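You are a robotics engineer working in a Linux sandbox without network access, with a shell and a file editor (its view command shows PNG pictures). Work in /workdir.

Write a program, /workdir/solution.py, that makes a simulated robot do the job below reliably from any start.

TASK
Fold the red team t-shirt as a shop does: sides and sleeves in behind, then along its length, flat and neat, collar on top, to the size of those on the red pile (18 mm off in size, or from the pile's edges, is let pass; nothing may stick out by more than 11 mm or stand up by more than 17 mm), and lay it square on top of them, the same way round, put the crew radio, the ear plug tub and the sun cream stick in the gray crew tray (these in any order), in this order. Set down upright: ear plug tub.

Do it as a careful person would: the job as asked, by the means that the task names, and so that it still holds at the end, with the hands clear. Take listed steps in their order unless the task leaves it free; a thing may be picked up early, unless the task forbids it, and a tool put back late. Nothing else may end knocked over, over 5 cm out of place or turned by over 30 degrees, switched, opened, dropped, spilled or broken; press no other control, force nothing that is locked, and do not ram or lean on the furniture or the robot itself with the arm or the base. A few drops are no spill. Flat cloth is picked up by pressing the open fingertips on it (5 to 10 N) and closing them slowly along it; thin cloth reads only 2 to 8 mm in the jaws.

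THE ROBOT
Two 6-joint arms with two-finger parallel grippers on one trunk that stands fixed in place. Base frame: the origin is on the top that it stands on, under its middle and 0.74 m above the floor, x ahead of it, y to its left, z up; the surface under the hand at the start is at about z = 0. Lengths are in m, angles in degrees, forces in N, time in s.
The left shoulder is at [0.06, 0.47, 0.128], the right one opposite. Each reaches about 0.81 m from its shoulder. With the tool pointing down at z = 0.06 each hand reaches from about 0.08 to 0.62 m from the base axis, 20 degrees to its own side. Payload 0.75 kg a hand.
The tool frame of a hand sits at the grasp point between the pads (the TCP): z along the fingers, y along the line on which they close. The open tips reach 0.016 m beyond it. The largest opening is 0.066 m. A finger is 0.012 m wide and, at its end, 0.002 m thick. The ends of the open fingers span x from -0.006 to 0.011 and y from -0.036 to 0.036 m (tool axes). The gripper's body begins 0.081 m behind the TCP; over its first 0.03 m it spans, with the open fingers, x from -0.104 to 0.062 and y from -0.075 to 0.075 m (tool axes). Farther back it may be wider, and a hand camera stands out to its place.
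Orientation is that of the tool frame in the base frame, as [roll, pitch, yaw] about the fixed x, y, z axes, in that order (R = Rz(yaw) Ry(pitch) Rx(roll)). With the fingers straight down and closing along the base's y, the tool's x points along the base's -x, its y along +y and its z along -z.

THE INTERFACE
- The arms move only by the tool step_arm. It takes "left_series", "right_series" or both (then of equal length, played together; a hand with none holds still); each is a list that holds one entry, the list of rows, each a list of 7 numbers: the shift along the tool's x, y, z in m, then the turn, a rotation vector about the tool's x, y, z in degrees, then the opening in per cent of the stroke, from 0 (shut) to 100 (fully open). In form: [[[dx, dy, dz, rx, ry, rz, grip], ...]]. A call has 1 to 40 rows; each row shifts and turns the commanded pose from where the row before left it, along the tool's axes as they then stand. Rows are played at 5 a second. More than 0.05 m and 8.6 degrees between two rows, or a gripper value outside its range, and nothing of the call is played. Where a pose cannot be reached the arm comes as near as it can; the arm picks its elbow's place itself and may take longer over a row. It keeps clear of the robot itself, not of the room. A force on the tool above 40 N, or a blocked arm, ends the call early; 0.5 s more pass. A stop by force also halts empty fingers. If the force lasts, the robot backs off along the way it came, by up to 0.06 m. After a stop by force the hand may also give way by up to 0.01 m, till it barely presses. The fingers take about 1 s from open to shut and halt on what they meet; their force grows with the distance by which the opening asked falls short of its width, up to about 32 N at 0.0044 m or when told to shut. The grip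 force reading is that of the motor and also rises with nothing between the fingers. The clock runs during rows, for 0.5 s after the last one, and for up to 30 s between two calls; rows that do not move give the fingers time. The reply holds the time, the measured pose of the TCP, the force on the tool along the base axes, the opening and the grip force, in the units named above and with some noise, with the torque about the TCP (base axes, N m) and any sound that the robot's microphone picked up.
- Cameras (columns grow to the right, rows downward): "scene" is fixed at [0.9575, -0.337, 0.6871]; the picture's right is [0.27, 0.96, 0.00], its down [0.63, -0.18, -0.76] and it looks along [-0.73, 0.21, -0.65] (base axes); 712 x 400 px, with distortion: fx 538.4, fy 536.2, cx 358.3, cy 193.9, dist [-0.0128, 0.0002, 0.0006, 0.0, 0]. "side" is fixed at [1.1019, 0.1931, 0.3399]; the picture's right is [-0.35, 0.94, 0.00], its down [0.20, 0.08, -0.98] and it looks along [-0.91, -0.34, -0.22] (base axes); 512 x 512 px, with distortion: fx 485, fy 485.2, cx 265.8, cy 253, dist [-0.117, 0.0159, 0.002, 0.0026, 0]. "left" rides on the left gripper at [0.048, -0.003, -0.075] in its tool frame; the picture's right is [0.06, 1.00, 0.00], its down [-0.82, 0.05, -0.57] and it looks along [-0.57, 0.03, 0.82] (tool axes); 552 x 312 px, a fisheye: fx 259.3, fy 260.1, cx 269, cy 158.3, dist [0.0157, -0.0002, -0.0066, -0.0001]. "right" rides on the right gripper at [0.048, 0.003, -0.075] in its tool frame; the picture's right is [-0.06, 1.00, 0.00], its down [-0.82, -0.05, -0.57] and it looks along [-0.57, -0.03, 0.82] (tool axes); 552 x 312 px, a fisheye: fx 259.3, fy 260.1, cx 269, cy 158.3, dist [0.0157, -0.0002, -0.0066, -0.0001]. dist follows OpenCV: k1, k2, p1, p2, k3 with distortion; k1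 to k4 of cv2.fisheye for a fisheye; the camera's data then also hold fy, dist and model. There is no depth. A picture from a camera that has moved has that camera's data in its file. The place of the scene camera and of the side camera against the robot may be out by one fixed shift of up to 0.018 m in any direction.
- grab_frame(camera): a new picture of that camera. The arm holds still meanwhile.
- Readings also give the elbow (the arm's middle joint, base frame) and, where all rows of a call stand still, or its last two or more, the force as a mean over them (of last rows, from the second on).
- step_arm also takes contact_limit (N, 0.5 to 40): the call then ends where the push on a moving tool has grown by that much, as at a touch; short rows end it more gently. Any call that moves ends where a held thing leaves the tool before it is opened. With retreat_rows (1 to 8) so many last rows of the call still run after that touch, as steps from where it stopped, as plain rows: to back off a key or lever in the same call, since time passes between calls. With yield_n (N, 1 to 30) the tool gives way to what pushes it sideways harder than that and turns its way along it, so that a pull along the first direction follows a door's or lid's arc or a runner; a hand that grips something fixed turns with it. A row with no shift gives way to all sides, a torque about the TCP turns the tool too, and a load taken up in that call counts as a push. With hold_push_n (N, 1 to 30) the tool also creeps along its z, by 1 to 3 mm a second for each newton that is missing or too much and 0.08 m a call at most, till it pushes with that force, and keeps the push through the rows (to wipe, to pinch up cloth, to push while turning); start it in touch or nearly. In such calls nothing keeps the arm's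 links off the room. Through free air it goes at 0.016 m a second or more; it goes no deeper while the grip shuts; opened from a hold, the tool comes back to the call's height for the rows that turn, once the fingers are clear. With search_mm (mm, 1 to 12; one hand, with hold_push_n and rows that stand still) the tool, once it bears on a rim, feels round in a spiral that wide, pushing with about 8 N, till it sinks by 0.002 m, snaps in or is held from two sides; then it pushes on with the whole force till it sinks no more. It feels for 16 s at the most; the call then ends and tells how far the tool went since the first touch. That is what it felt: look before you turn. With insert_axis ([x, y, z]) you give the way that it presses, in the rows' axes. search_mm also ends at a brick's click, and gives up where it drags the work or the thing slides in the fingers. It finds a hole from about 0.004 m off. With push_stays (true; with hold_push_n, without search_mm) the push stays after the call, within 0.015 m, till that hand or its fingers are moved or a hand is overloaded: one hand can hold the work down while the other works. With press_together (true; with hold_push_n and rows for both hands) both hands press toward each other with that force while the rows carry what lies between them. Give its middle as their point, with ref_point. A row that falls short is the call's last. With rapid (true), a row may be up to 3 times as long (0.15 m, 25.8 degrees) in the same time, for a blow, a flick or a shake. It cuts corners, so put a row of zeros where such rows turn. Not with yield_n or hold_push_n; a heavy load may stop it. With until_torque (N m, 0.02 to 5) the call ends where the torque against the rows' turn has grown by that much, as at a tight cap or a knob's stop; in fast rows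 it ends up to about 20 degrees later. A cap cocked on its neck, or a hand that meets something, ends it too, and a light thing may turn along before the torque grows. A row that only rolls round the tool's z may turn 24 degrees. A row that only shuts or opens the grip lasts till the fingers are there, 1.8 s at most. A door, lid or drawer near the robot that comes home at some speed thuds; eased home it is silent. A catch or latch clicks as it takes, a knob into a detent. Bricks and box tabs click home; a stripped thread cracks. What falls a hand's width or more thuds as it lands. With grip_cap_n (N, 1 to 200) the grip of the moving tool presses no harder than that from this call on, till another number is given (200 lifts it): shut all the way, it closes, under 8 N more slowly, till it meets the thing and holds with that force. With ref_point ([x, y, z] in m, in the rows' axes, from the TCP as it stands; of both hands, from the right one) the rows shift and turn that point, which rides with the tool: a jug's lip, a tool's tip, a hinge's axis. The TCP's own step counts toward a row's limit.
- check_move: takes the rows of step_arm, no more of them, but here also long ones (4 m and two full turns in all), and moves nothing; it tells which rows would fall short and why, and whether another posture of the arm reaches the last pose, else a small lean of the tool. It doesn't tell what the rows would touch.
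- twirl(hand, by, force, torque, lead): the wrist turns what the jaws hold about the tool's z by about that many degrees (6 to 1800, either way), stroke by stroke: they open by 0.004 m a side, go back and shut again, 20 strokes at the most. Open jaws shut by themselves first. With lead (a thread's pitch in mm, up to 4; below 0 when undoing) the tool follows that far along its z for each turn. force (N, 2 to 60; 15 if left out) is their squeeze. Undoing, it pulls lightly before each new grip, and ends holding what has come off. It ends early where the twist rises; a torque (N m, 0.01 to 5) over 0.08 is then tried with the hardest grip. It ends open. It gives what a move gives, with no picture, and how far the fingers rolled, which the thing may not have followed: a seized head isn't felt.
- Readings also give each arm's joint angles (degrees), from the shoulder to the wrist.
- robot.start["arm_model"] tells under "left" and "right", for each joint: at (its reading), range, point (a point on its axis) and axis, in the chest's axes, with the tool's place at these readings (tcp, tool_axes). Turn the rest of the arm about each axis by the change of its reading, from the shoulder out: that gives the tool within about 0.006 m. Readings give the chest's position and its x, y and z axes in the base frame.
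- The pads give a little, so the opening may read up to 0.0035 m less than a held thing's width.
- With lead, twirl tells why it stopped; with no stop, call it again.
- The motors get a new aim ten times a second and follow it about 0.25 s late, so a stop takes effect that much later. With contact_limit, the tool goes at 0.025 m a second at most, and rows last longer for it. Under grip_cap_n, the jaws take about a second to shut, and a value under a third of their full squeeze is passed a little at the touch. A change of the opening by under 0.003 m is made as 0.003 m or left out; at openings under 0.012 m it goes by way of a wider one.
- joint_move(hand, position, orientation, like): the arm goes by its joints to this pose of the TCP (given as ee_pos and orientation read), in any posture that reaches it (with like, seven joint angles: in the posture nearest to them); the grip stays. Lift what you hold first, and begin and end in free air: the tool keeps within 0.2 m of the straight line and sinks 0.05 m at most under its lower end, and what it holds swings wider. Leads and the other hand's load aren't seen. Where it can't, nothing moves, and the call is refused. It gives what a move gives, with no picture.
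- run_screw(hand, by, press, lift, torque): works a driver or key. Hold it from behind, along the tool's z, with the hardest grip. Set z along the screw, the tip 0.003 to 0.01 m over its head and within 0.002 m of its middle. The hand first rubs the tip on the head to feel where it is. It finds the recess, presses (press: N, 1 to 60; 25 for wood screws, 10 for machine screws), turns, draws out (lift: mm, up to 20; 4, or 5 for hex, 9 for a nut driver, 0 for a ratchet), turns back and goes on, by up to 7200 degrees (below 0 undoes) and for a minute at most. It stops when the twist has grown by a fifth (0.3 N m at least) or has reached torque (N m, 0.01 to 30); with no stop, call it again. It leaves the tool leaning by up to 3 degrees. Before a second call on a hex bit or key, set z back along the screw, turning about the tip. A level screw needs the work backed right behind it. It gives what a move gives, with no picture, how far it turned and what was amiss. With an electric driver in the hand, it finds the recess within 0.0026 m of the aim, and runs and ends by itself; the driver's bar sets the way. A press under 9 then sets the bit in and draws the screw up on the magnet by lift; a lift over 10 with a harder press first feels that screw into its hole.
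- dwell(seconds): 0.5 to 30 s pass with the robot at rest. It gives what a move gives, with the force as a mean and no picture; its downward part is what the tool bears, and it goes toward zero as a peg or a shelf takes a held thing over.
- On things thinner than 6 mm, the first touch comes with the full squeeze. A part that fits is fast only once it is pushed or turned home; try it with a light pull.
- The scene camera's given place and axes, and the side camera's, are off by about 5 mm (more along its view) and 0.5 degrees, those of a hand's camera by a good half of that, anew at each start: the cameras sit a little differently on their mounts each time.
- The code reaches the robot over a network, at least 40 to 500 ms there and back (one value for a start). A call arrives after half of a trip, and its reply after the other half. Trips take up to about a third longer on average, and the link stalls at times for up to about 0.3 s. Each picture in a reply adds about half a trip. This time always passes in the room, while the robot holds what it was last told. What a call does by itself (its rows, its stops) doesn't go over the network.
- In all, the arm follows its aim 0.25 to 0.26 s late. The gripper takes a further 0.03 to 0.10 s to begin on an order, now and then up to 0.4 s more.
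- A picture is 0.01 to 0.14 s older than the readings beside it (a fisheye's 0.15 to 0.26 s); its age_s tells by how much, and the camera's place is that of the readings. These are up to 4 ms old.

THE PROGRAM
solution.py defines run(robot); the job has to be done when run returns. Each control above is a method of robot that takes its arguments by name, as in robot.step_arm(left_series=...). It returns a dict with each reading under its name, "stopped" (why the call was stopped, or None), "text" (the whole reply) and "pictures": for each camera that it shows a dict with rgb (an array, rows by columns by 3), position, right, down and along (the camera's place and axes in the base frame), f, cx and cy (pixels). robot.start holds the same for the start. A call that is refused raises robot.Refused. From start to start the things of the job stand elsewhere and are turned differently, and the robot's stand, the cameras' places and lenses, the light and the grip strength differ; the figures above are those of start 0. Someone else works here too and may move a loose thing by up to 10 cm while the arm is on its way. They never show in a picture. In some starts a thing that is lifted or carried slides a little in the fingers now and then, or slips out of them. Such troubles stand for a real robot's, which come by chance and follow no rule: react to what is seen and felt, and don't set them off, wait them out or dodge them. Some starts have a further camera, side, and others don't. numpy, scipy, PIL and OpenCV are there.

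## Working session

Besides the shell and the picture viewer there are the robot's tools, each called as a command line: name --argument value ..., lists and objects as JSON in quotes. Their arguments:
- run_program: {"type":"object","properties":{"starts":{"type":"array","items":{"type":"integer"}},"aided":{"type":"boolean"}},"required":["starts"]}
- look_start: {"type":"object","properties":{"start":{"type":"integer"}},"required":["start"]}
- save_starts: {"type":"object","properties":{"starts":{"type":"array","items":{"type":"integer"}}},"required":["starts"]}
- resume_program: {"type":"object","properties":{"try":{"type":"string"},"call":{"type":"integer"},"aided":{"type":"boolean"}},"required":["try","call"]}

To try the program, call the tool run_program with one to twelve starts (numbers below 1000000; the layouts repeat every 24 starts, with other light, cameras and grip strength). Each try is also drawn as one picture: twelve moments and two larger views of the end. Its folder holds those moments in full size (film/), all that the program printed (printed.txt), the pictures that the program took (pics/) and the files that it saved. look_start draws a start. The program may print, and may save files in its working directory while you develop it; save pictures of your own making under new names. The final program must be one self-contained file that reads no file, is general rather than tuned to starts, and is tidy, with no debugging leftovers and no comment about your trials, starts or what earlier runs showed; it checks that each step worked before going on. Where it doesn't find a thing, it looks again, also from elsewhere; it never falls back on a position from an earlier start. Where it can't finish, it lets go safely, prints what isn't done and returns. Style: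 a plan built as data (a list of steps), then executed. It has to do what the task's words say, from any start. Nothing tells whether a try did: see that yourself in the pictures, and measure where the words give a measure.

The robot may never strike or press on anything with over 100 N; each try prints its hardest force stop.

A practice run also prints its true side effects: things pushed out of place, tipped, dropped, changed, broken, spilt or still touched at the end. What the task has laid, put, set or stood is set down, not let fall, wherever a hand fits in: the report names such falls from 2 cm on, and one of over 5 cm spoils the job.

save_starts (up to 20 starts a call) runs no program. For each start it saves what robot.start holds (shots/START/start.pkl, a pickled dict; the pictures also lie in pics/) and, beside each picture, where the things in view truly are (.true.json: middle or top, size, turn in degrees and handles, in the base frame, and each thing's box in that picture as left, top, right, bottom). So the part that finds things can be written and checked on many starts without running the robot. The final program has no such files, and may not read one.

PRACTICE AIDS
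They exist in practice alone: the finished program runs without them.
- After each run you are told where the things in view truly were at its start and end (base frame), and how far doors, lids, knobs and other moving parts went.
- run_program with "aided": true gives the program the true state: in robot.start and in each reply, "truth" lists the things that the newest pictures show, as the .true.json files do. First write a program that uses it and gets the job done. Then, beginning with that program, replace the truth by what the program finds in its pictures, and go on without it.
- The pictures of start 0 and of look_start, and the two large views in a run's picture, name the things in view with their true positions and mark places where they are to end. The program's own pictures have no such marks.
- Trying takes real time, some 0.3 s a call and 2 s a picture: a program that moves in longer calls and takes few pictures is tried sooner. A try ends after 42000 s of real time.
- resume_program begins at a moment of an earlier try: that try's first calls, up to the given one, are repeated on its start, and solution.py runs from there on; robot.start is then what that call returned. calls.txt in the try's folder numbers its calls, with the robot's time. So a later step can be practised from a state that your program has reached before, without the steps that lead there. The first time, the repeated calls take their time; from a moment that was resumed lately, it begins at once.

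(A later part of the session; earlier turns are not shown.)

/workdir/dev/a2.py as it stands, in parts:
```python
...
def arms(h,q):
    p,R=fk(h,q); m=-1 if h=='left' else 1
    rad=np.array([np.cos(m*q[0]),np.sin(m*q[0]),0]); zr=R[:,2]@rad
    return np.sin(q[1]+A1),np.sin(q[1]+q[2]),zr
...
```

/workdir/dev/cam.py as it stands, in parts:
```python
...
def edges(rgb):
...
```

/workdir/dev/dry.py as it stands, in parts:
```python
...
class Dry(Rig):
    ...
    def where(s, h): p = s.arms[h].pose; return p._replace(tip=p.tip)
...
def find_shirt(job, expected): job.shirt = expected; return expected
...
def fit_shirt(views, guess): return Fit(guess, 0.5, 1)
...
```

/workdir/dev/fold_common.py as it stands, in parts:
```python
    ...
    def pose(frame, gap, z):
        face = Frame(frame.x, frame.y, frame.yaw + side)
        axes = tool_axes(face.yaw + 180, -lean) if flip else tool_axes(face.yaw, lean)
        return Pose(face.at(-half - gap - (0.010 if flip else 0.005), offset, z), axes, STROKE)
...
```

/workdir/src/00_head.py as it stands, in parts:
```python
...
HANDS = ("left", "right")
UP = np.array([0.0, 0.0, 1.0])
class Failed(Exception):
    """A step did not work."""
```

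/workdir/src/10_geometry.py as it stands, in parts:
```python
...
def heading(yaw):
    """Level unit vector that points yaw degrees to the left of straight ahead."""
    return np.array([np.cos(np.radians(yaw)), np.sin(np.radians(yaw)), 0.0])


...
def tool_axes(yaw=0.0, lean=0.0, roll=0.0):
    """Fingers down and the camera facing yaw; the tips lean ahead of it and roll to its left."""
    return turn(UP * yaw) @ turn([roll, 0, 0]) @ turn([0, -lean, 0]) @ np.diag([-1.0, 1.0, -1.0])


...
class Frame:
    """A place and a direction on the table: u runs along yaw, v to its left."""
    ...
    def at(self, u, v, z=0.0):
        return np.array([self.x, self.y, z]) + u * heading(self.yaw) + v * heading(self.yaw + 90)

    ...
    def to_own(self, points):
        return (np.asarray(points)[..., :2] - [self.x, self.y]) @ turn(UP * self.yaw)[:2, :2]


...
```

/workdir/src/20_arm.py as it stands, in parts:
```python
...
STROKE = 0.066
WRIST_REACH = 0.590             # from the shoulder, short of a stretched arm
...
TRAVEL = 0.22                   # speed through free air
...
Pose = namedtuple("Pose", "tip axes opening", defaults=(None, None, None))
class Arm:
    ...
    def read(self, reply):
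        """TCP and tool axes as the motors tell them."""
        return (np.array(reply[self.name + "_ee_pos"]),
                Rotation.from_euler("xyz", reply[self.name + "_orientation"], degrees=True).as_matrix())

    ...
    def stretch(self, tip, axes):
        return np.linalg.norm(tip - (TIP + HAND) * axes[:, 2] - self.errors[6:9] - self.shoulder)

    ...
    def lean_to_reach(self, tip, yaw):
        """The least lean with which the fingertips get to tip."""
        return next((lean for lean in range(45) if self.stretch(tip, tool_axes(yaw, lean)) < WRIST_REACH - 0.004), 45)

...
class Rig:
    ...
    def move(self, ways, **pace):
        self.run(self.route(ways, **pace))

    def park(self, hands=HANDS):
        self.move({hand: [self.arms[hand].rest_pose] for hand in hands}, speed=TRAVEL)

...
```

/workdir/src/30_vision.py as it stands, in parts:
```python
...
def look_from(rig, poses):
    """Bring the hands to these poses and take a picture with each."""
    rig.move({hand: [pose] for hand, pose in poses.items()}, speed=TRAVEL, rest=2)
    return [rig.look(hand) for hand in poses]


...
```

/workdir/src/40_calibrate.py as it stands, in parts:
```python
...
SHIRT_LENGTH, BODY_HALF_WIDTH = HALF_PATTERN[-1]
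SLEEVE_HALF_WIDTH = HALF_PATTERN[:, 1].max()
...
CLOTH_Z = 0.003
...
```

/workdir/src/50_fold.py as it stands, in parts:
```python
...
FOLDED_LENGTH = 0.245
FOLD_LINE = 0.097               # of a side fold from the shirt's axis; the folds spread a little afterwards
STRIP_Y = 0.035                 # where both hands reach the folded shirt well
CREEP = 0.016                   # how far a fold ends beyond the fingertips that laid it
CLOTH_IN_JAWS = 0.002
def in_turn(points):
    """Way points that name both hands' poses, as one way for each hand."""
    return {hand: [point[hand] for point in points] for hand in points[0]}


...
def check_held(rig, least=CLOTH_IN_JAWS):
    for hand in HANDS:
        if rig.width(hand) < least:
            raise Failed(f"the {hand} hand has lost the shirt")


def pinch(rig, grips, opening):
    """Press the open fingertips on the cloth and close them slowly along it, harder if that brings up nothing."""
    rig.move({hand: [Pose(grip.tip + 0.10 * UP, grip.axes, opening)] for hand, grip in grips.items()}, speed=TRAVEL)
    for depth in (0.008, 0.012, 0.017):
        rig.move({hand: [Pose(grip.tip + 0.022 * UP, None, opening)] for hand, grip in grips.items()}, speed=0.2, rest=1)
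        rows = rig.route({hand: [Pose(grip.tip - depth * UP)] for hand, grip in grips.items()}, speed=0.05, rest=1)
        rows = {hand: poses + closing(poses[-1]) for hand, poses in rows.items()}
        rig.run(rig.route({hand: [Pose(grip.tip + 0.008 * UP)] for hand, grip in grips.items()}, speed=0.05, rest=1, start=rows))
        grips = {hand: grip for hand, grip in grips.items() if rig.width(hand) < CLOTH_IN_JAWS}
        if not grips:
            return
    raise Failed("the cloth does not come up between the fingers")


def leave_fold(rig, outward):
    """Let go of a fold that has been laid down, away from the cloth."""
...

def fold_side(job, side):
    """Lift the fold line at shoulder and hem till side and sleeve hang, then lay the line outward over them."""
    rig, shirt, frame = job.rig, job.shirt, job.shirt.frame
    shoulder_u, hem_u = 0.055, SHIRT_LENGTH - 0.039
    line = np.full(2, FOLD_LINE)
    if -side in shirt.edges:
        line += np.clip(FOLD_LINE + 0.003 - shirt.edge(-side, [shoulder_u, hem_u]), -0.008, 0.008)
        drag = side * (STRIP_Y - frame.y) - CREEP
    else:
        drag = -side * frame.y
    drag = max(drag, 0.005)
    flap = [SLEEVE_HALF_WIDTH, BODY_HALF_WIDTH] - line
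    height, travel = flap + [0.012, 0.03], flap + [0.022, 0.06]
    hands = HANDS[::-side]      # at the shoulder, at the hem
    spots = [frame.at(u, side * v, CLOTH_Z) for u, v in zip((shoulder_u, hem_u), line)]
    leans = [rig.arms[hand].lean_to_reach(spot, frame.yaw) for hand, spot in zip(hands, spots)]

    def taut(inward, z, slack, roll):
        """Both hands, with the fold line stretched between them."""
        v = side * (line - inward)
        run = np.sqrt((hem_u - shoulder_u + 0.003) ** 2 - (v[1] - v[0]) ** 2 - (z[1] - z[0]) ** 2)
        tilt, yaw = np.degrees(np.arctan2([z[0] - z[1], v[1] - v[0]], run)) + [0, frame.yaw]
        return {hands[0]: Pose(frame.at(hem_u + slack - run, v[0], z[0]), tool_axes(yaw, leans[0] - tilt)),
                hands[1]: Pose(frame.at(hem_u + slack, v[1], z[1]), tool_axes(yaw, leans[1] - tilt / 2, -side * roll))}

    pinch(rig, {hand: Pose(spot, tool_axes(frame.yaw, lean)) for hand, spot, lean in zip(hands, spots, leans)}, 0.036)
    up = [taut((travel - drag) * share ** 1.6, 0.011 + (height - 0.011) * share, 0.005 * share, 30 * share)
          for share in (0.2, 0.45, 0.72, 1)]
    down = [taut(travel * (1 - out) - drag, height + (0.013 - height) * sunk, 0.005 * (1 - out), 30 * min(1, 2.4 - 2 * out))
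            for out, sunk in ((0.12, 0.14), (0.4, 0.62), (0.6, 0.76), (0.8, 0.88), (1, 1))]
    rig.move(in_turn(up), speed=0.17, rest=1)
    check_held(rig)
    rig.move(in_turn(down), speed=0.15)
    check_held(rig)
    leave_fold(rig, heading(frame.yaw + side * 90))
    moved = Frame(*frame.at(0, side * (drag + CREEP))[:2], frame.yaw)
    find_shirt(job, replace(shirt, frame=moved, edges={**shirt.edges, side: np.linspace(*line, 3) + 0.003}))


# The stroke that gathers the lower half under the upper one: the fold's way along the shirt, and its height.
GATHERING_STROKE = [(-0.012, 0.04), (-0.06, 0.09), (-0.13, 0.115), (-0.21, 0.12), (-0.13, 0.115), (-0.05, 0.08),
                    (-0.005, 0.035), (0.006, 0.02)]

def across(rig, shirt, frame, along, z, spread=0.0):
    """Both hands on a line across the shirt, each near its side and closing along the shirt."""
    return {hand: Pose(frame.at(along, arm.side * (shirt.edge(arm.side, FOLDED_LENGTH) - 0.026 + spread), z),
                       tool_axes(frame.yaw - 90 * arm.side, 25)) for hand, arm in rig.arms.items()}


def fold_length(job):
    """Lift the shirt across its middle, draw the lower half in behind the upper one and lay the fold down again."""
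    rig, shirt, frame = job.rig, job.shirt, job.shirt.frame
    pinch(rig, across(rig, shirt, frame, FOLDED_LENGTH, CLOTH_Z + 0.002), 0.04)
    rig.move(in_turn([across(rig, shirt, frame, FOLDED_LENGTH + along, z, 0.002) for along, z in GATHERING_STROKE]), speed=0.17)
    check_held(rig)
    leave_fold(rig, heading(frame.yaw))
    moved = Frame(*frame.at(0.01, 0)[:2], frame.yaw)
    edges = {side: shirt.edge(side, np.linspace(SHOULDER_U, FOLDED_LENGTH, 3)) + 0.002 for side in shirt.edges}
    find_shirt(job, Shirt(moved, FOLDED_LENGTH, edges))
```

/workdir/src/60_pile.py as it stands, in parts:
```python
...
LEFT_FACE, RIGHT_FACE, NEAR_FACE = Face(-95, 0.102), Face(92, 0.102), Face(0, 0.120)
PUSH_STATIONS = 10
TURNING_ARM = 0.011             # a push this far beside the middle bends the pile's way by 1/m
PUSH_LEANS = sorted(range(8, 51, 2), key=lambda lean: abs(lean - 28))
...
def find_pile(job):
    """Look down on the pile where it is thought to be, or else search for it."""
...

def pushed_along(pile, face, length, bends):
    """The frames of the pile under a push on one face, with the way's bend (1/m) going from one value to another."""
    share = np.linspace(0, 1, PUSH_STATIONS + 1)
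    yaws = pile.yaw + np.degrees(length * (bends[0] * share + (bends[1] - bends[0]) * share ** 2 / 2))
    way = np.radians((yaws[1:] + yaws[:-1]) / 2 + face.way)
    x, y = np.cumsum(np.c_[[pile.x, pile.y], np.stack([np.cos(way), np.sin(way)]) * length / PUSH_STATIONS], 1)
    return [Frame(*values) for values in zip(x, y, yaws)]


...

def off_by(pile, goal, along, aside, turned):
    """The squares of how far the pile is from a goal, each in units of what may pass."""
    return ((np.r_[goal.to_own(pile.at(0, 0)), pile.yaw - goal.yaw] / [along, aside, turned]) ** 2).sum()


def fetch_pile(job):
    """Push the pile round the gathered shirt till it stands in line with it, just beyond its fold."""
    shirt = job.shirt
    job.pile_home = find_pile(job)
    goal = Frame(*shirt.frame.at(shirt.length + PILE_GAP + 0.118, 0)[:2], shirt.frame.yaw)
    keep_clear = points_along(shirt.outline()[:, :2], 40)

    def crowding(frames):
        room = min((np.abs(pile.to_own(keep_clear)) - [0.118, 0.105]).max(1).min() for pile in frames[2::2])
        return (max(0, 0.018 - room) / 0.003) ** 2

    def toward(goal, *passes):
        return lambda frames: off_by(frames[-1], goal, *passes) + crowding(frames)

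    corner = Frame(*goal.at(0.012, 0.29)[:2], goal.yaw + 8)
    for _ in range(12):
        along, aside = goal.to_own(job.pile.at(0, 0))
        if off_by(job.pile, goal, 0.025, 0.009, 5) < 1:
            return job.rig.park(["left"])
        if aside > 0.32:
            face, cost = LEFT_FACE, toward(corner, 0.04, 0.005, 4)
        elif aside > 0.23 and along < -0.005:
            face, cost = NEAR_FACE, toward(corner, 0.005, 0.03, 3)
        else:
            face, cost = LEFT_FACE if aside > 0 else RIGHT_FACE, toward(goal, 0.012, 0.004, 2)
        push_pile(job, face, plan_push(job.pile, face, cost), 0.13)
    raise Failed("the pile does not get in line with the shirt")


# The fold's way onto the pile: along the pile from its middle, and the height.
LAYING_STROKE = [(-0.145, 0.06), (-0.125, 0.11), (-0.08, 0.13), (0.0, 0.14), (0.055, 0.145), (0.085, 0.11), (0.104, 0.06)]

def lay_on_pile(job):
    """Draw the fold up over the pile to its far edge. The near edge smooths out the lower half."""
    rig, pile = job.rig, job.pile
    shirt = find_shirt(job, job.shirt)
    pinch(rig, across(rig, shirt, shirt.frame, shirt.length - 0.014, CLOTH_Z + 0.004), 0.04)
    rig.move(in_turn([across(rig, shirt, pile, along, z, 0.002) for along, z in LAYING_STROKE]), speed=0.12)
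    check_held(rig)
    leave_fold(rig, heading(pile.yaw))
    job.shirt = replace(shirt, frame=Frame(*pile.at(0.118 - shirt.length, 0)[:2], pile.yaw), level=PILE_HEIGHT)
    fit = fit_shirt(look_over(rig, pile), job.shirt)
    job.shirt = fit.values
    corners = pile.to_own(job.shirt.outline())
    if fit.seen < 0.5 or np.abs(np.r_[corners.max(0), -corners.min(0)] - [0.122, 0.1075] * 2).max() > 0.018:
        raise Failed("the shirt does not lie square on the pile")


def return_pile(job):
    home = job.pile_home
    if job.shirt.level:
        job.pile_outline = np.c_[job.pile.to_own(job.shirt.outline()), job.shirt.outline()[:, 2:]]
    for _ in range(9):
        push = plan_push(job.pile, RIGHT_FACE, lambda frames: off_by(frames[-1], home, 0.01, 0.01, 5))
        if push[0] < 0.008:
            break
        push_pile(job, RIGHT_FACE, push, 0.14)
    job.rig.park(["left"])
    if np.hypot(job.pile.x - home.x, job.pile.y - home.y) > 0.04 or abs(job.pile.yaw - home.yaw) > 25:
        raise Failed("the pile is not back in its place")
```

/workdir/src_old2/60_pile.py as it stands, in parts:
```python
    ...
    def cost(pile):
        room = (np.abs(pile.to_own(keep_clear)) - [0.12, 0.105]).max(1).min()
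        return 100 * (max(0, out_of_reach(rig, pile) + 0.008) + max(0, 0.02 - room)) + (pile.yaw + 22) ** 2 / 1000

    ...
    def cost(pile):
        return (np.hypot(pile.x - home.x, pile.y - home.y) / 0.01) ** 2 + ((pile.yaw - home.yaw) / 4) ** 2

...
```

View /workdir/view/a.png

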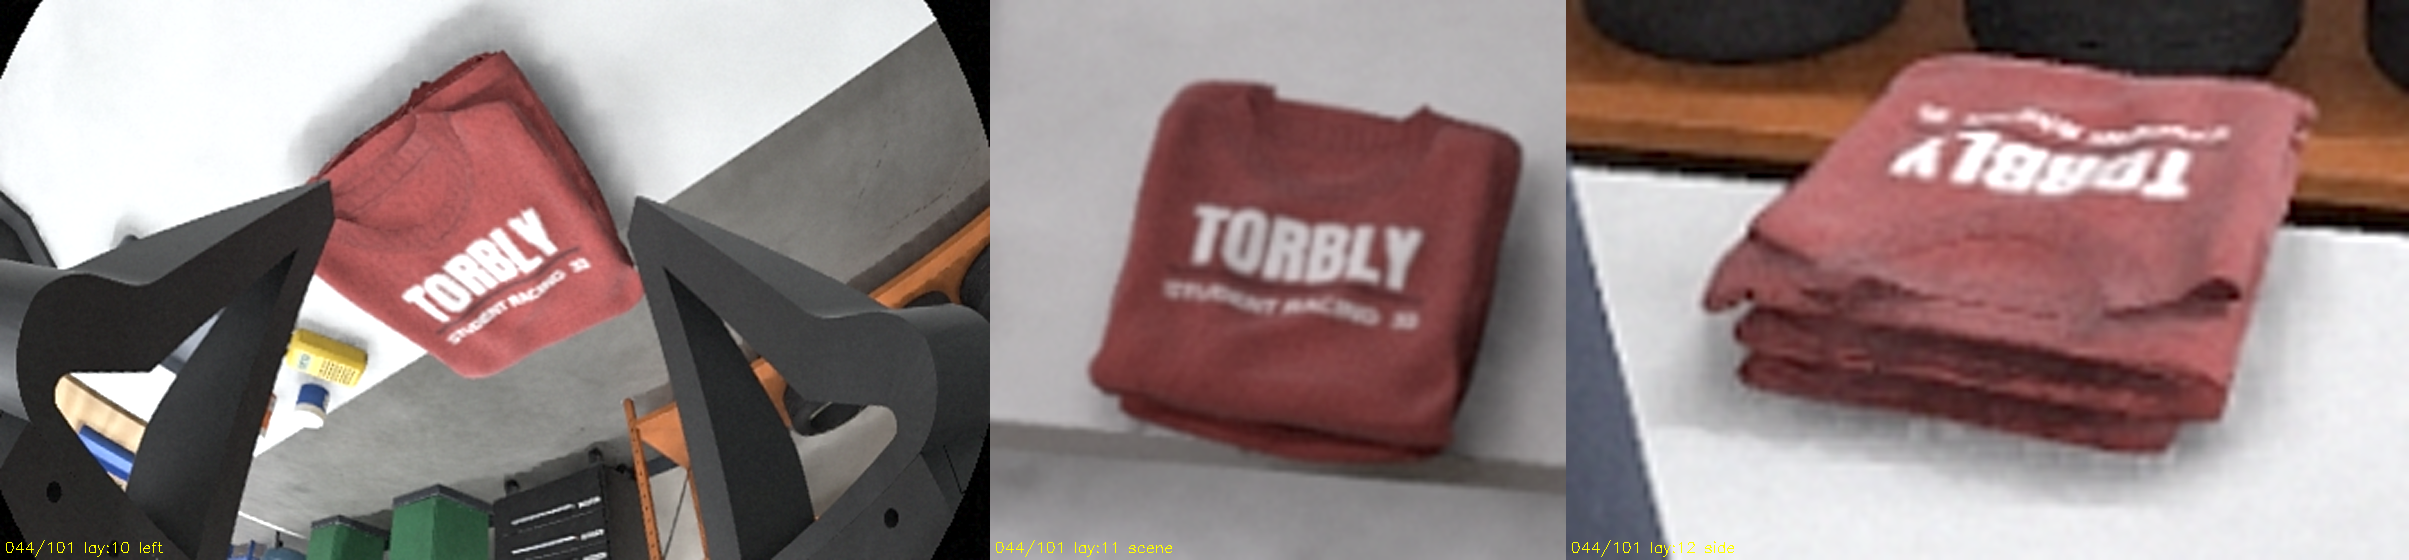

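View /workdir/runs/044_start101/film.png

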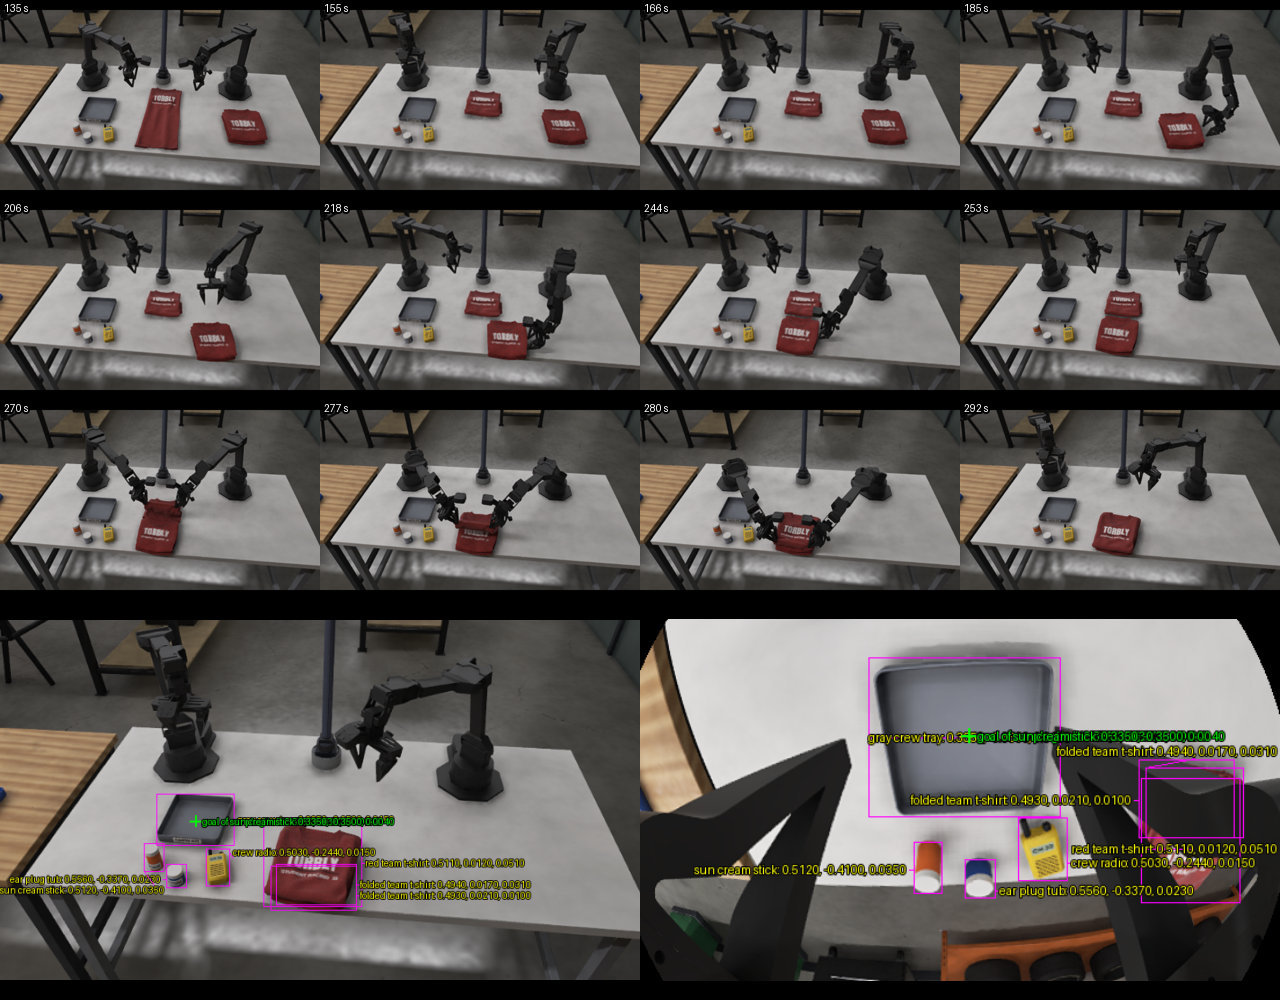

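```bash
cd /workdir && cat dev/dry.py && python3 dev/dry.py 2>&1 | cut -c1-260 | tail -60
```

```text
import glob, json, sys, os
exec(''.join(open(f).read() for f in sorted(glob.glob('/workdir/src/[0-9]*.py'))))
np.set_printoptions(linewidth=200, suppress=True, precision=3)
LIM = np.array([(-175, 175), (-104, 70), (2, 178), (-175, 175), (-105, 126), (-175, 175)])
def layout(s):
    T = sum((json.load(open(f))['things'] for f in glob.glob(f'/workdir/shots/{s}/pics/*.true.json')), [])
    sh = [t for t in T if t['name'] == 'red team t-shirt'][0]; p = max((t for t in T if 'folded' in t['name']), key=lambda t: t['centre'][2], default={'centre': {0: (.33,.53), 3: (.40,.48), 7: (.45,.5), 9: (.37,.53), 11: (.4,.5), 14: (.35,.42), 21: (.36,.52)}.get(s), 'yaw': {0: 117, 9: 72}.get(s, 95)})
    return Frame(sh['own_corners'][0][0] - SHIRT_LENGTH, sh['centre'][1], 0), Frame(*p['centre'][:2], p['yaw'] - 90), T
class Dry(Rig):
    def __init__(s):
        s.arms = {n: Arm(n) for n in HANDS}; s.log = []
        for a in s.arms.values(): a.pose = a.rest_pose
    def where(s, h): p = s.arms[h].pose; return p._replace(tip=p.tip)
    def width(s, h): return 0.006
    def jump(s, h, p): s.arms[h].pose = p
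    def look(s, c): return None
    def play(s, rows, **o):
        for h, poses in rows.items():
            a = s.arms[h]
            for p in poses:
                r = a.within_reach(p); q = a.joints_for(r); s.log.append((h, q, np.linalg.norm(turn_of(r.axes.T @ p.axes)), r)); a.pose = r
def find_shirt(job, expected): job.shirt = expected; return expected
def find_pile(job):
    global PUSHES; look_over(job.rig, job.pile); PUSHES.append(f'({job.pile.x:.2f},{job.pile.y:.2f},{job.pile.yaw:.0f})'); return job.pile
PUSHES = []
def feel_table(rig): return dict.fromkeys(HANDS, 0.004)
def fit_shirt(views, guess): return Fit(guess, 0.5, 1)
if __name__ == '__main__':
  for s in (list(map(int, sys.argv[1:])) or range(24)):
    F, Pl, T = layout(s); job = Job(Dry(), Shirt(F), Pl, Pl); out = []
    for step in PLAN:
        if step.name in ('shirt', 'pile', 'stick', 'tub', 'radio', 'tray'): continue
        job.rig.log = []
        try: step.action(job, *step.arguments)
        except Failed as e: out.append(f'{step.name} FAILED {e}')
        for h in HANDS:
            L = [l for l in job.rig.log if l[0] == h]
            if not L: continue
            Q = np.array([l[1] for l in L]); m = np.minimum(Q - LIM[:, 0], LIM[:, 1] - Q).min(0); tilt = max(l[2] for l in L); jumpq = np.abs(np.diff(Q, axis=0)).max() if len(Q) > 1 else 0
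            if m.min() < 2 or tilt > 30 or jumpq > 25: out.append(f'{step.name}/{h[0]} q{m.argmin()+1}:{m.min():.0f} tilt {tilt:.0f} dq {jumpq:.0f}')
        if step.name in ('length',): out.append(f'pkg({job.shirt.frame.x:.3f},{job.shirt.frame.y:.3f})')
        if step.name in ('fetch', 'return'): out.append('\n    ' + step.name + ''.join(PUSHES)); PUSHES.clear()
    print(s, f'x0 {F.x:.3f} y {F.y:.2f} pile({Pl.x:.3f},{Pl.y:.3f},{Pl.yaw:.0f})', '; '.join(out), flush=True)
4 x0 0.077 y 0.05 pile(0.397,0.485,-12) pkg(0.087,0.035); 
    fetch(0.40,0.48,-12)(0.38,0.36,7)(0.39,0.31,7)(0.49,0.32,7)(0.49,0.19,3)(0.48,0.06,3)(0.48,0.03,0); return FAILED no hand reaches the side of the pile; 
    return(0.47,0.12,10)
5 x0 0.077 y 0.05 pile(0.386,0.475,4) pkg(0.087,0.035); 
    fetch(0.39,0.47,4)(0.40,0.35,12)(0.48,0.36,8)(0.48,0.32,8)(0.49,0.19,3)(0.48,0.06,3)(0.48,0.03,-0); return FAILED no hand reaches the side of the pile; 
    return(0.47,0.13,9)
6 x0 0.077 y 0.05 pile(0.322,0.493,27) pkg(0.087,0.035); 
    fetch(0.32,0.49,27)(0.36,0.37,17)(0.37,0.31,10)(0.49,0.33,10)(0.49,0.20,3)(0.48,0.07,-0)(0.48,0.04,-0); return FAILED no hand reaches the side of the pile; 
    return(0.47,0.13,8)
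7 x0 0.127 y 0.05 pile(0.450,0.500,5) pkg(0.137,0.035); 
    fetch(0.45,0.50,5)(0.47,0.37,14)(0.47,0.32,9)(0.54,0.33,9)(0.54,0.20,3)(0.53,0.07,3)(0.53,0.03,0); return FAILED no hand reaches the side of the pile; 
    return(0.53,0.09,4)
8 x0 0.077 y 0.05 pile(0.359,0.476,-20) pkg(0.087,0.035); 
    fetch(0.36,0.48,-20)(0.33,0.35,4)(0.46,0.36,4)(0.46,0.32,8)(0.49,0.33,8)(0.49,0.20,2)(0.48,0.07,2)(0.48,0.03,0); return FAILED no hand reaches the side of the pile; 
    return(0.47,0.10,11)
9 x0 0.127 y 0.10 pile(0.370,0.530,-18) pkg(0.137,0.035); 
    fetch(0.37,0.53,-18)(0.35,0.40,4)(0.35,0.30,9)(0.48,0.32,9)(0.54,0.33,9)(0.54,0.20,3)(0.53,0.07,0)(0.53,0.04,0); return FAILED no hand reaches the side of the pile; 
    return(0.53,0.05,3)
10 x0 0.077 y 0.05 pile(0.397,0.475,18) pkg(0.087,0.035); 
    fetch(0.40,0.47,18)(0.43,0.35,15)(0.48,0.36,8)(0.48,0.32,8)(0.49,0.19,3)(0.48,0.06,3)(0.48,0.04,-0); return FAILED no hand reaches the side of the pile; 
    return(0.47,0.17,5)
11 x0 0.077 y 0.10 pile(0.400,0.500,5) pkg(0.087,0.035); 
    fetch(0.40,0.50,5)(0.42,0.37,14)(0.42,0.32,9)(0.49,0.33,9)(0.49,0.20,3)(0.48,0.07,3)(0.48,0.03,0); return FAILED no hand reaches the side of the pile; 
    return(0.47,0.16,7)(0.46,0.17,7)
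12 x0 0.077 y 0.05 pile(0.402,0.454,-2) pkg(0.087,0.035); 
    fetch(0.40,0.45,-2)(0.41,0.32,9)(0.49,0.34,9)(0.49,0.21,3)(0.48,0.08,3)(0.48,0.03,-0); return FAILED no hand reaches the side of the pile; 
    return(0.47,0.13,9)
13 x0 0.127 y 0.05 pile(0.477,0.426,-3) pkg(0.137,0.035); 
    fetch(0.48,0.43,-3)(0.48,0.32,10)(0.54,0.33,8)(0.54,0.20,8)(0.53,0.07,-3)(0.53,0.03,-0); return FAILED no hand reaches the side of the pile; 
    return(0.52,0.09,4)
14 x0 0.077 y 0.00 pile(0.350,0.420,5) pkg(0.087,0.035); 
    fetch(0.35,0.42,5)(0.36,0.31,9)(0.49,0.33,9)(0.49,0.20,3)(0.48,0.07,0)(0.48,0.04,0); return FAILED no hand reaches the side of the pile; 
    return(0.47,0.09,11)
15 x0 0.127 y 0.05 pile(0.414,0.472,5) pkg(0.137,0.035); 
    fetch(0.41,0.47,5)(0.43,0.34,14)(0.53,0.36,8)(0.53,0.32,8)(0.54,0.19,3)(0.53,0.06,3)(0.53,0.03,-0); return FAILED no hand reaches the side of the pile; 
    return(0.53,0.06,4)
16 x0 0.077 y 0.05 pile(0.380,0.485,-17) pkg(0.087,0.035); 
    fetch(0.38,0.48,-17)(0.36,0.36,5)(0.36,0.31,8)(0.49,0.33,8)(0.49,0.20,3)(0.48,0.07,3)(0.48,0.03,0); return FAILED no hand reaches the side of the pile; 
    return(0.47,0.10,10)
17 x0 0.077 y 0.05 pile(0.350,0.502,19) pkg(0.087,0.035); 
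    fetch(0.35,0.50,19)(0.39,0.38,21)(0.40,0.31,9)(0.49,0.33,9)(0.49,0.20,3)(0.48,0.07,0)(0.48,0.04,0); return FAILED no hand reaches the side of the pile; 
    return(0.46,0.15,8)
18 x0 0.077 y 0.00 pile(0.405,0.422,-13) pkg(0.087,0.035); 
    fetch(0.41,0.42,-13)(0.39,0.31,8)(0.49,0.33,8)(0.49,0.20,3)(0.48,0.07,3)(0.48,0.03,0); return FAILED no hand reaches the side of the pile; 
    return(0.47,0.10,10)(0.47,0.12,11)
19 x0 0.127 y 0.05 pile(0.381,0.474,7) pkg(0.137,0.035); 
    fetch(0.38,0.47,7)(0.40,0.35,14)(0.53,0.36,7)(0.53,0.32,8)(0.53,0.19,4)(0.53,0.06,4)(0.53,0.03,-0); return FAILED no hand reaches the side of the pile; 
    return
20 x0 0.077 y 0.10 pile(0.329,0.533,24) pkg(0.087,0.035); 
    fetch(0.33,0.53,24)(0.38,0.41,26)(0.40,0.31,9)(0.49,0.33,9)(0.49,0.20,3)(0.48,0.07,-0)(0.48,0.04,-0); return FAILED no hand reaches the side of the pile; 
    return(0.46,0.15,8)
21 x0 0.077 y 0.05 pile(0.360,0.520,5) pkg(0.087,0.035); 
    fetch(0.36,0.52,5)(0.38,0.39,16)(0.39,0.31,9)(0.49,0.33,9)(0.49,0.20,3)(0.48,0.07,0)(0.48,0.03,0); return FAILED no hand reaches the side of the pile; 
    return(0.46,0.13,9)
22 x0 0.127 y 0.05 pile(0.382,0.471,13) pkg(0.137,0.035); 
    fetch(0.38,0.47,13)(0.41,0.34,17)(0.53,0.37,8)(0.53,0.32,8)(0.54,0.19,4)(0.53,0.06,4)(0.53,0.03,-0); return FAILED no hand reaches the side of the pile; 
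    return(0.53,0.06,4)
23 x0 0.127 y 0.10 pile(0.429,0.519,15) pkg(0.137,0.035); 
    fetch(0.43,0.52,15)(0.46,0.39,21)(0.47,0.32,4)(0.54,0.32,8)(0.54,0.19,3)(0.53,0.06,3)(0.53,0.03,0); return FAILED no hand reaches the side of the pile; 
    return(0.53,0.10,4)
```

```bash
cd /workdir && python3 - <<'E'
p='src/50_fold.py'; s=open(p).read()
s=s.replace('''FOLD_LINE = 0.097               # of a side fold from the shirt's axis; the folds spread a little afterwards
STRIP_Y = 0.035                 # where both hands reach the folded shirt well
''','''FOLD_LINE = np.array([0.105, 0.088])            # from the shirt's axis, at the shoulder and at the hem
FOLDED_EDGE = np.array([0.105, 0.100, 0.101])   # where that side then ends: at the shoulder, half way, at the hem
COLLAR_PLACES = {-1: (0.07, 0.0), 1: (0.07, 0.035)}     # after each side fold, so that both hands reach the next grips
''')
a=s.index('def fold_side'); b=s.index('# The stroke that gathers')
s=s[:a]+'''def fold_side(job, side):
    """Lift the fold line at shoulder and hem till side and sleeve hang, then lay the line outward over them."""
    rig, shirt, frame = job.rig, job.shirt, job.shirt.frame
    shoulder_u, hem_u = 0.055, SHIRT_LENGTH - 0.039
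    line = FOLD_LINE + (np.clip((FOLDED_EDGE - shirt.edges[-side])[::2], -0.008, 0.008) if shirt.edges else 0)
    flap = [SLEEVE_HALF_WIDTH, BODY_HALF_WIDTH] - line
    height, travel = flap + [0.012, 0.03], flap + [0.022, 0.06]
    back, outward = frame.to_own(COLLAR_PLACES[side]) * [-1, side]
    back, outward = 0 if shirt.edges else max(back, 0), max(outward - CREEP, 0.005)
    hands = HANDS[::-side]      # at the shoulder, at the hem
    spots = [frame.at(u, side * v, CLOTH_Z) for u, v in zip((shoulder_u, hem_u), line)]
    leans = [rig.arms[hand].lean_to_reach(spot, frame.yaw) for hand, spot in zip(hands, spots)]

    def taut(inward, z, along, roll):
        """Both hands, with the fold line stretched between them."""
        v = side * (line - inward)
        run = np.sqrt((hem_u - shoulder_u + 0.003) ** 2 - (v[1] - v[0]) ** 2 - (z[1] - z[0]) ** 2)
        tilt, yaw = np.degrees(np.arctan2([z[0] - z[1], v[1] - v[0]], run)) + [0, frame.yaw]
        return {hands[0]: Pose(frame.at(hem_u + along - run, v[0], z[0]), tool_axes(yaw, leans[0] - tilt)),
                hands[1]: Pose(frame.at(hem_u + along, v[1], z[1]), tool_axes(yaw, leans[1] - tilt / 2, -side * roll))}

    pinch(job, {hand: Pose(spot, tool_axes(frame.yaw, lean)) for hand, spot, lean in zip(hands, spots, leans)}, 0.036)
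    early = min(outward, 0.02)
    up = [taut((travel - early) * share ** 1.6, 0.011 + (height - 0.011) * share, 0.005 * share, 30 * share)
          for share in (0.2, 0.45, 0.72, 1)]
    down = [taut(travel * (1 - out) - early, height + (0.013 - height) * sunk, 0.005 * (1 - out), 30 * min(1, 2.4 - 2 * out))
            for out, sunk in ((0.12, 0.14), (0.4, 0.62), (0.6, 0.76), (0.8, 0.88), (1, 1))]
    rig.move(in_turn(up), speed=0.17, rest=1)
    check_held(rig)
    rig.move(in_turn(down + [taut(-outward, np.full(2, 0.013), -back, 12)]), speed=0.15)
    check_held(rig)
    leave_fold(rig, heading(frame.yaw + side * 90))
    moved = Frame(*frame.at(-back, side * (outward + CREEP))[:2], frame.yaw)
    find_shirt(job, replace(shirt, frame=moved, edges={**shirt.edges, side: FOLDED_EDGE}))


'''+s[b:]
s=s.replace('''[(-0.012, 0.04), (-0.06, 0.09), (-0.13, 0.115), (-0.21, 0.12), (-0.13, 0.115), (-0.05, 0.08),
                    (-0.005, 0.035), (0.006, 0.02)]''','''[(-0.02, 0.04), (-0.065, 0.09), (-0.135, 0.118), (-0.235, 0.125), (-0.14, 0.118), (-0.065, 0.08),
                    (-0.023, 0.035), (-0.012, 0.02)]''')
s=s.replace("tool_axes(frame.yaw - 90 * arm.side, 25)) for hand","tool_axes(frame.yaw - 90 * arm.side, 33)) for hand")
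s=s.replace("pinch(rig, across(rig, shirt, frame, FOLDED_LENGTH","pinch(job, across(rig, shirt, frame, FOLDED_LENGTH")
s=s.replace('''def pinch(rig, grips, opening):
    """Press the open fingertips on the cloth and close them slowly along it, harder if that brings up nothing."""
    rig.move({hand: [Pose(grip.tip + 0.10 * UP, grip.axes, opening)] for hand, grip in grips.items()}, speed=TRAVEL)
''','''def pinch(job, grips, opening):
    """Press the open fingertips on the cloth and close them slowly along it, harder if that brings up nothing."""
    rig = job.rig
    views = look_from(rig, {hand: Pose(grip.tip + 0.10 * UP, grip.axes, STROKE) for hand, grip in grips.items()})
    fit_shirt(views, job.shirt)
''')
open(p,'w').write(s)

p='src/60_pile.py'; s=open(p).read()
s=s.replace("pinch(rig, across(rig, shirt, shirt.frame","pinch(job, across(rig, shirt, shirt.frame")
s=s.replace('''PUSH_STATIONS = 10
''','''# A push: its length, the way's bend (1/m) at its start and end, and by how many degrees the way slants to the face.
Push = namedtuple("Push", "length first last slant")
PUSH_STATIONS = 10
''')
a=s.index('def pushed_along'); b=s.index('def off_by')
s=s[:a]+'''def pushed_along(pile, face, push):
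    """The frames through which a push on one face moves the pile."""
    share = np.linspace(0, 1, PUSH_STATIONS + 1)
    yaws = pile.yaw + np.degrees(push.length * (push.first * share + (push.last - push.first) * share ** 2 / 2))
    way = np.radians((yaws[1:] + yaws[:-1]) / 2 + face.way + push.slant)
    x, y = np.cumsum(np.c_[[pile.x, pile.y], np.stack([np.cos(way), np.sin(way)]) * push.length / PUSH_STATIONS], 1)
    return [Frame(*values) for values in zip(x, y, yaws)]


def plan_push(pile, face, cost):
    """The push whose frames have the least cost, the shorter and straighter the better."""
    def effort(values):
        push = Push(*values)
        return cost(pushed_along(pile, face, push)) + push.length * (1 + (push.first ** 2 + push.last ** 2) / 4 + push.slant ** 2 / 25)

    starts = [(length, first, last, 1) for length in np.arange(0.02, 0.55, 0.04) for first in (-3, -1, 1, 3) for last in (-3, -1, 1, 3)]
    bounds = [(0, 0.55), (-4, 4), (-4, 4), (-7, 7)]
    return Push(*optimize.minimize(effort, min(starts, key=effort), bounds=bounds, method="L-BFGS-B").x)


def at_face(arm, face, pile, aside, gap=0.0):
    """The pose with both open fingertips at the foot of a face, or None if that is out of reach."""
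    yaw = pile.yaw + face.way
    tip = pile.at(0, 0, 0.005) - (face.depth + gap) * heading(yaw) - aside * heading(yaw + 90)
    poses = (Pose(tip, tool_axes(yaw, lean), STROKE) for lean in PUSH_LEANS)
    return next((pose for pose in poses if arm.stretch(tip, pose.axes) < WRIST_REACH), None)


def push_pile(job, face, push):
    """Do the first part of a push, with the hand that gets farther, and look where the pile has got to."""
    rig, share = job.rig, min(1, LONGEST_PUSH / max(push.length, 0.001))
    push = push._replace(length=share * push.length, last=push.first + share * (push.last - push.first))
    frames = pushed_along(job.pile, face, push)
    best_aside = TURNING_ARM * (push.first + push.last) / 2 + face.depth * np.tan(np.radians(push.slant))
    for aside in np.clip(best_aside + np.array([0, -0.02, 0.02, -0.04, 0.04, -0.07, 0.07]), -0.05, 0.05):
        ways = {hand: list(takewhile(bool, [at_face(arm, face, frames[0], aside, 0.02)]
                                     + [at_face(arm, face, frame, aside) for frame in frames]))
                for hand, arm in rig.arms.items()}
        hand = max(HANDS, key=lambda hand: len(ways[hand]))
        if len(ways[hand]) > 3:
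            break
    else:
        raise Failed("no hand reaches the side of the pile")
    start, *way = ways[hand]
    if hand == "right":
        rig.park(["left"])
    job.pile = frames[len(way) - 1]
    onward = heading(job.pile.yaw + face.way)
    rig.move({hand: [start._replace(tip=start.tip + 0.12 * UP), start]}, speed=0.2)
    rig.move({hand: way}, speed=0.08, rest=1)
    end = way[-1].tip + np.clip((way[-1].tip - rig.where(hand).tip) @ onward, 0, 0.015) * onward
    rig.move({hand: [Pose(end)]}, speed=0.05, rest=1)
    rig.move({hand: [Pose(end - 0.02 * onward + 0.008 * UP), Pose(end - 0.025 * onward + 0.12 * UP)]}, speed=0.2)
    if hand == "right":
        rig.park(["right"])
    find_pile(job)


'''+s[b:]
s=s.replace("PUSH_STATIONS = 10\n","PUSH_STATIONS, LONGEST_PUSH = 10, 0.15\n")
s=s.replace("corner = Frame(*goal.at(0.012, 0.29)[:2], goal.yaw + 8)","corner = Frame(*goal.at(0.008, 0.29)[:2], goal.yaw + 4)")
s=s.replace("push_pile(job, face, plan_push(job.pile, face, cost), 0.13)","push_pile(job, face, plan_push(job.pile, face, cost))")
s=s.replace('''    for _ in range(9):
        push = plan_push(job.pile, RIGHT_FACE, lambda frames: off_by(frames[-1], home, 0.01, 0.01, 5))
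        if push[0] < 0.008:
            break
        push_pile(job, RIGHT_FACE, push, 0.14)
''','''    for _ in range(9):
        push = plan_push(job.pile, RIGHT_FACE, lambda frames: off_by(frames[-1], home, 0.01, 0.01, 4))
        if push.length < 0.006:
            break
        if not at_face(job.rig.arms["left"], RIGHT_FACE, job.pile, 0, 0.02):
            push = Push(LONGEST_PUSH, 0, 0, 5)      # turned any more, the face would be out of either hand's reach
        push_pile(job, RIGHT_FACE, push)
''')
s=s.replace("(0.085, 0.11), (0.104, 0.06)]","(0.085, 0.11), (0.102, 0.06)]")
open(p,'w').write(s)
E
python3 dev/dry.py 2>&1 | cut -c1-260
```

```text
0 x0 0.077 y 0.10 pile(0.330,0.530,27) pkg(0.080,0.035); 
    fetch(0.33,0.53,27)(0.40,0.40,20)(0.42,0.32,5)(0.48,0.33,4)(0.47,0.18,3)(0.47,0.04,0); 
    return(0.45,0.18,0)(0.45,0.21,0)(0.41,0.36,15)(0.35,0.50,25)(0.33,0.53,27)
1 x0 0.077 y 0.05 pile(0.359,0.490,1) pkg(0.080,0.035); 
    fetch(0.36,0.49,1)(0.39,0.34,8)(0.47,0.34,4)(0.47,0.19,3)(0.47,0.04,0); 
    return(0.45,0.19,0)(0.45,0.22,0)(0.40,0.36,12)(0.36,0.49,2)
2 x0 0.077 y 0.00 pile(0.406,0.400,-1) pkg(0.080,0.035); 
    fetch(0.41,0.40,-1)(0.41,0.32,4)(0.48,0.33,4)(0.47,0.18,3)(0.47,0.04,0); 
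    return(0.45,0.18,0)(0.45,0.21,0)(0.42,0.36,2)(0.41,0.40,-1)
3 x0 0.077 y 0.10 pile(0.400,0.480,5) pkg(0.080,0.035); 
    fetch(0.40,0.48,5)(0.42,0.33,6)(0.48,0.33,4)(0.47,0.18,3)(0.47,0.04,0); 
    return(0.45,0.18,0)(0.45,0.21,0)(0.42,0.36,5)(0.40,0.48,5)
4 x0 0.077 y 0.05 pile(0.397,0.485,-12) pkg(0.080,0.035); 
    fetch(0.40,0.48,-12)(0.40,0.34,5)(0.48,0.33,4)(0.47,0.18,3)(0.47,0.04,0); 
    return(0.45,0.18,0)(0.45,0.21,0)(0.41,0.36,3)(0.40,0.49,-11)
5 x0 0.077 y 0.05 pile(0.386,0.475,4) pkg(0.080,0.035); 
    fetch(0.39,0.47,4)(0.41,0.33,6)(0.48,0.33,4)(0.47,0.18,3)(0.47,0.04,0); 
    return(0.45,0.18,0)(0.45,0.21,0)(0.42,0.36,7)(0.39,0.48,4)
6 x0 0.077 y 0.05 pile(0.322,0.493,27) pkg(0.080,0.035); 
    fetch(0.32,0.49,27)(0.38,0.36,14)(0.39,0.32,5)(0.48,0.33,4)(0.47,0.18,3)(0.47,0.04,0); 
    return(0.45,0.18,0)(0.45,0.21,0)(0.40,0.36,18)(0.33,0.49,27)(0.32,0.49,27)
7 x0 0.127 y 0.05 pile(0.450,0.500,5) pkg(0.080,0.035); 
    fetch(0.45,0.50,5)(0.46,0.35,5)(0.47,0.35,4)(0.47,0.20,3)(0.47,0.05,0)(0.47,0.04,0); 
    return(0.45,0.18,0)(0.45,0.21,0)(0.45,0.36,-0)(0.45,0.50,5)
8 x0 0.077 y 0.05 pile(0.359,0.476,-20) pkg(0.080,0.035); 
    fetch(0.36,0.48,-20)(0.35,0.33,4)(0.48,0.33,4)(0.47,0.18,3)(0.47,0.04,0); 
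    return(0.45,0.18,0)(0.45,0.21,0)(0.40,0.36,9)(0.39,0.48,-13)
Traceback (most recent call last):
  File "/workdir/dev/dry.py", line 34, in <module>
    try: step.action(job, *step.arguments)
         ~~~~~~~~~~~^^^^^^^^^^^^^^^^^^^^^^
  File "<string>", line 755, in fold_length
  File "<string>", line 748, in across
  File "<string>", line 519, in edge
KeyError: -1
```

```bash
cd /workdir && sed -i "s/except Failed as e: out.append(f'{step.name} FAILED {e}')/except Failed as e: out.append(f'{step.name} FAILED {e}'); break/" dev/dry.py && python3 dev/dry.py $(seq 9 23) 2>&1 | cut -c1-260
```

```text
9 x0 0.127 y 0.10 pile(0.370,0.530,-18) right FAILED the right hand cannot reach [0.6  0.15 0.12]
10 x0 0.077 y 0.05 pile(0.397,0.475,18) pkg(0.080,0.035); 
    fetch(0.40,0.47,18)(0.44,0.33,6)(0.48,0.33,4)(0.47,0.18,3)(0.47,0.04,0); 
    return(0.45,0.18,0)(0.45,0.21,0)(0.43,0.36,10)(0.40,0.47,18)
11 x0 0.077 y 0.10 pile(0.400,0.500,5) pkg(0.080,0.035); 
    fetch(0.40,0.50,5)(0.43,0.35,7)(0.47,0.35,4)(0.47,0.20,3)(0.47,0.05,0)(0.47,0.04,0); 
    return(0.45,0.18,0)(0.45,0.21,0)(0.43,0.36,5)(0.40,0.50,5)
12 x0 0.077 y 0.05 pile(0.402,0.454,-2) pkg(0.080,0.035); 
    fetch(0.40,0.45,-2)(0.41,0.32,5)(0.48,0.33,4)(0.47,0.18,3)(0.47,0.04,0); 
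    return(0.45,0.18,0)(0.45,0.21,0)(0.42,0.36,3)(0.40,0.45,-2)
13 x0 0.127 y 0.05 pile(0.477,0.426,-3) pkg(0.080,0.035); 
    fetch(0.48,0.43,-3)(0.47,0.32,4)(0.47,0.17,3)(0.47,0.04,0); 
    return(0.45,0.18,0)(0.45,0.21,0)(0.47,0.36,-5)(0.48,0.43,-3)
14 x0 0.077 y 0.00 pile(0.350,0.420,5) pkg(0.080,0.035); 
    fetch(0.35,0.42,5)(0.37,0.32,5)(0.48,0.33,4)(0.47,0.18,3)(0.47,0.04,0); 
    return(0.45,0.18,0)(0.45,0.21,0)(0.39,0.35,16)(0.37,0.43,7)
15 x0 0.127 y 0.05 pile(0.414,0.472,5) pkg(0.080,0.035); 
    fetch(0.41,0.47,5)(0.44,0.32,5)(0.48,0.33,4)(0.47,0.18,3)(0.47,0.04,0); 
    return(0.45,0.18,0)(0.45,0.21,0)(0.43,0.36,4)(0.41,0.47,5)
16 x0 0.077 y 0.05 pile(0.380,0.485,-17) pkg(0.080,0.035); 
    fetch(0.38,0.48,-17)(0.37,0.34,4)(0.48,0.33,4)(0.47,0.18,3)(0.47,0.04,0); 
    return(0.45,0.18,0)(0.45,0.21,0)(0.41,0.36,7)(0.39,0.49,-14)
17 x0 0.077 y 0.05 pile(0.350,0.502,19) pkg(0.080,0.035); 
    fetch(0.35,0.50,19)(0.40,0.36,13)(0.41,0.32,5)(0.48,0.33,4)(0.47,0.18,3)(0.47,0.04,0); 
    return(0.45,0.18,0)(0.45,0.21,0)(0.41,0.36,13)(0.35,0.50,19)
18 x0 0.077 y 0.00 pile(0.405,0.422,-13) pkg(0.080,0.035); 
    fetch(0.41,0.42,-13)(0.40,0.32,4)(0.48,0.33,4)(0.47,0.18,3)(0.47,0.04,0); 
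    return(0.45,0.18,0)(0.45,0.21,0)(0.41,0.36,-0)(0.41,0.42,-12)
19 x0 0.127 y 0.05 pile(0.381,0.474,7) pkg(0.080,0.035); 
    fetch(0.38,0.47,7)(0.41,0.33,6)(0.48,0.33,4)(0.47,0.18,3)(0.47,0.04,0); 
    return(0.45,0.18,0)(0.45,0.21,0)(0.41,0.36,8)(0.38,0.47,7)
20 x0 0.077 y 0.10 pile(0.329,0.533,24) pkg(0.080,0.035); 
    fetch(0.33,0.53,24)(0.38,0.39,20)(0.40,0.32,5)(0.48,0.33,4)(0.47,0.18,3)(0.47,0.04,0); 
    return(0.45,0.18,0)(0.45,0.21,0)(0.41,0.36,15)(0.35,0.50,23)(0.33,0.53,24)
21 x0 0.077 y 0.05 pile(0.360,0.520,5) pkg(0.080,0.035); 
    fetch(0.36,0.52,5)(0.40,0.37,12)(0.41,0.32,5)(0.48,0.33,4)(0.47,0.18,3)(0.47,0.04,0); 
    return(0.45,0.18,0)(0.45,0.21,0)(0.41,0.36,9)(0.37,0.50,7)(0.36,0.52,5)
22 x0 0.127 y 0.05 pile(0.382,0.471,13) pkg(0.080,0.035); 
    fetch(0.38,0.47,13)(0.42,0.33,6)(0.48,0.33,4)(0.47,0.18,3)(0.47,0.04,0); 
    return(0.45,0.18,0)(0.45,0.21,0)(0.42,0.36,10)(0.38,0.47,13)
23 x0 0.127 y 0.10 pile(0.429,0.519,15) right FAILED the right hand cannot reach [0.6  0.15 0.12]
```

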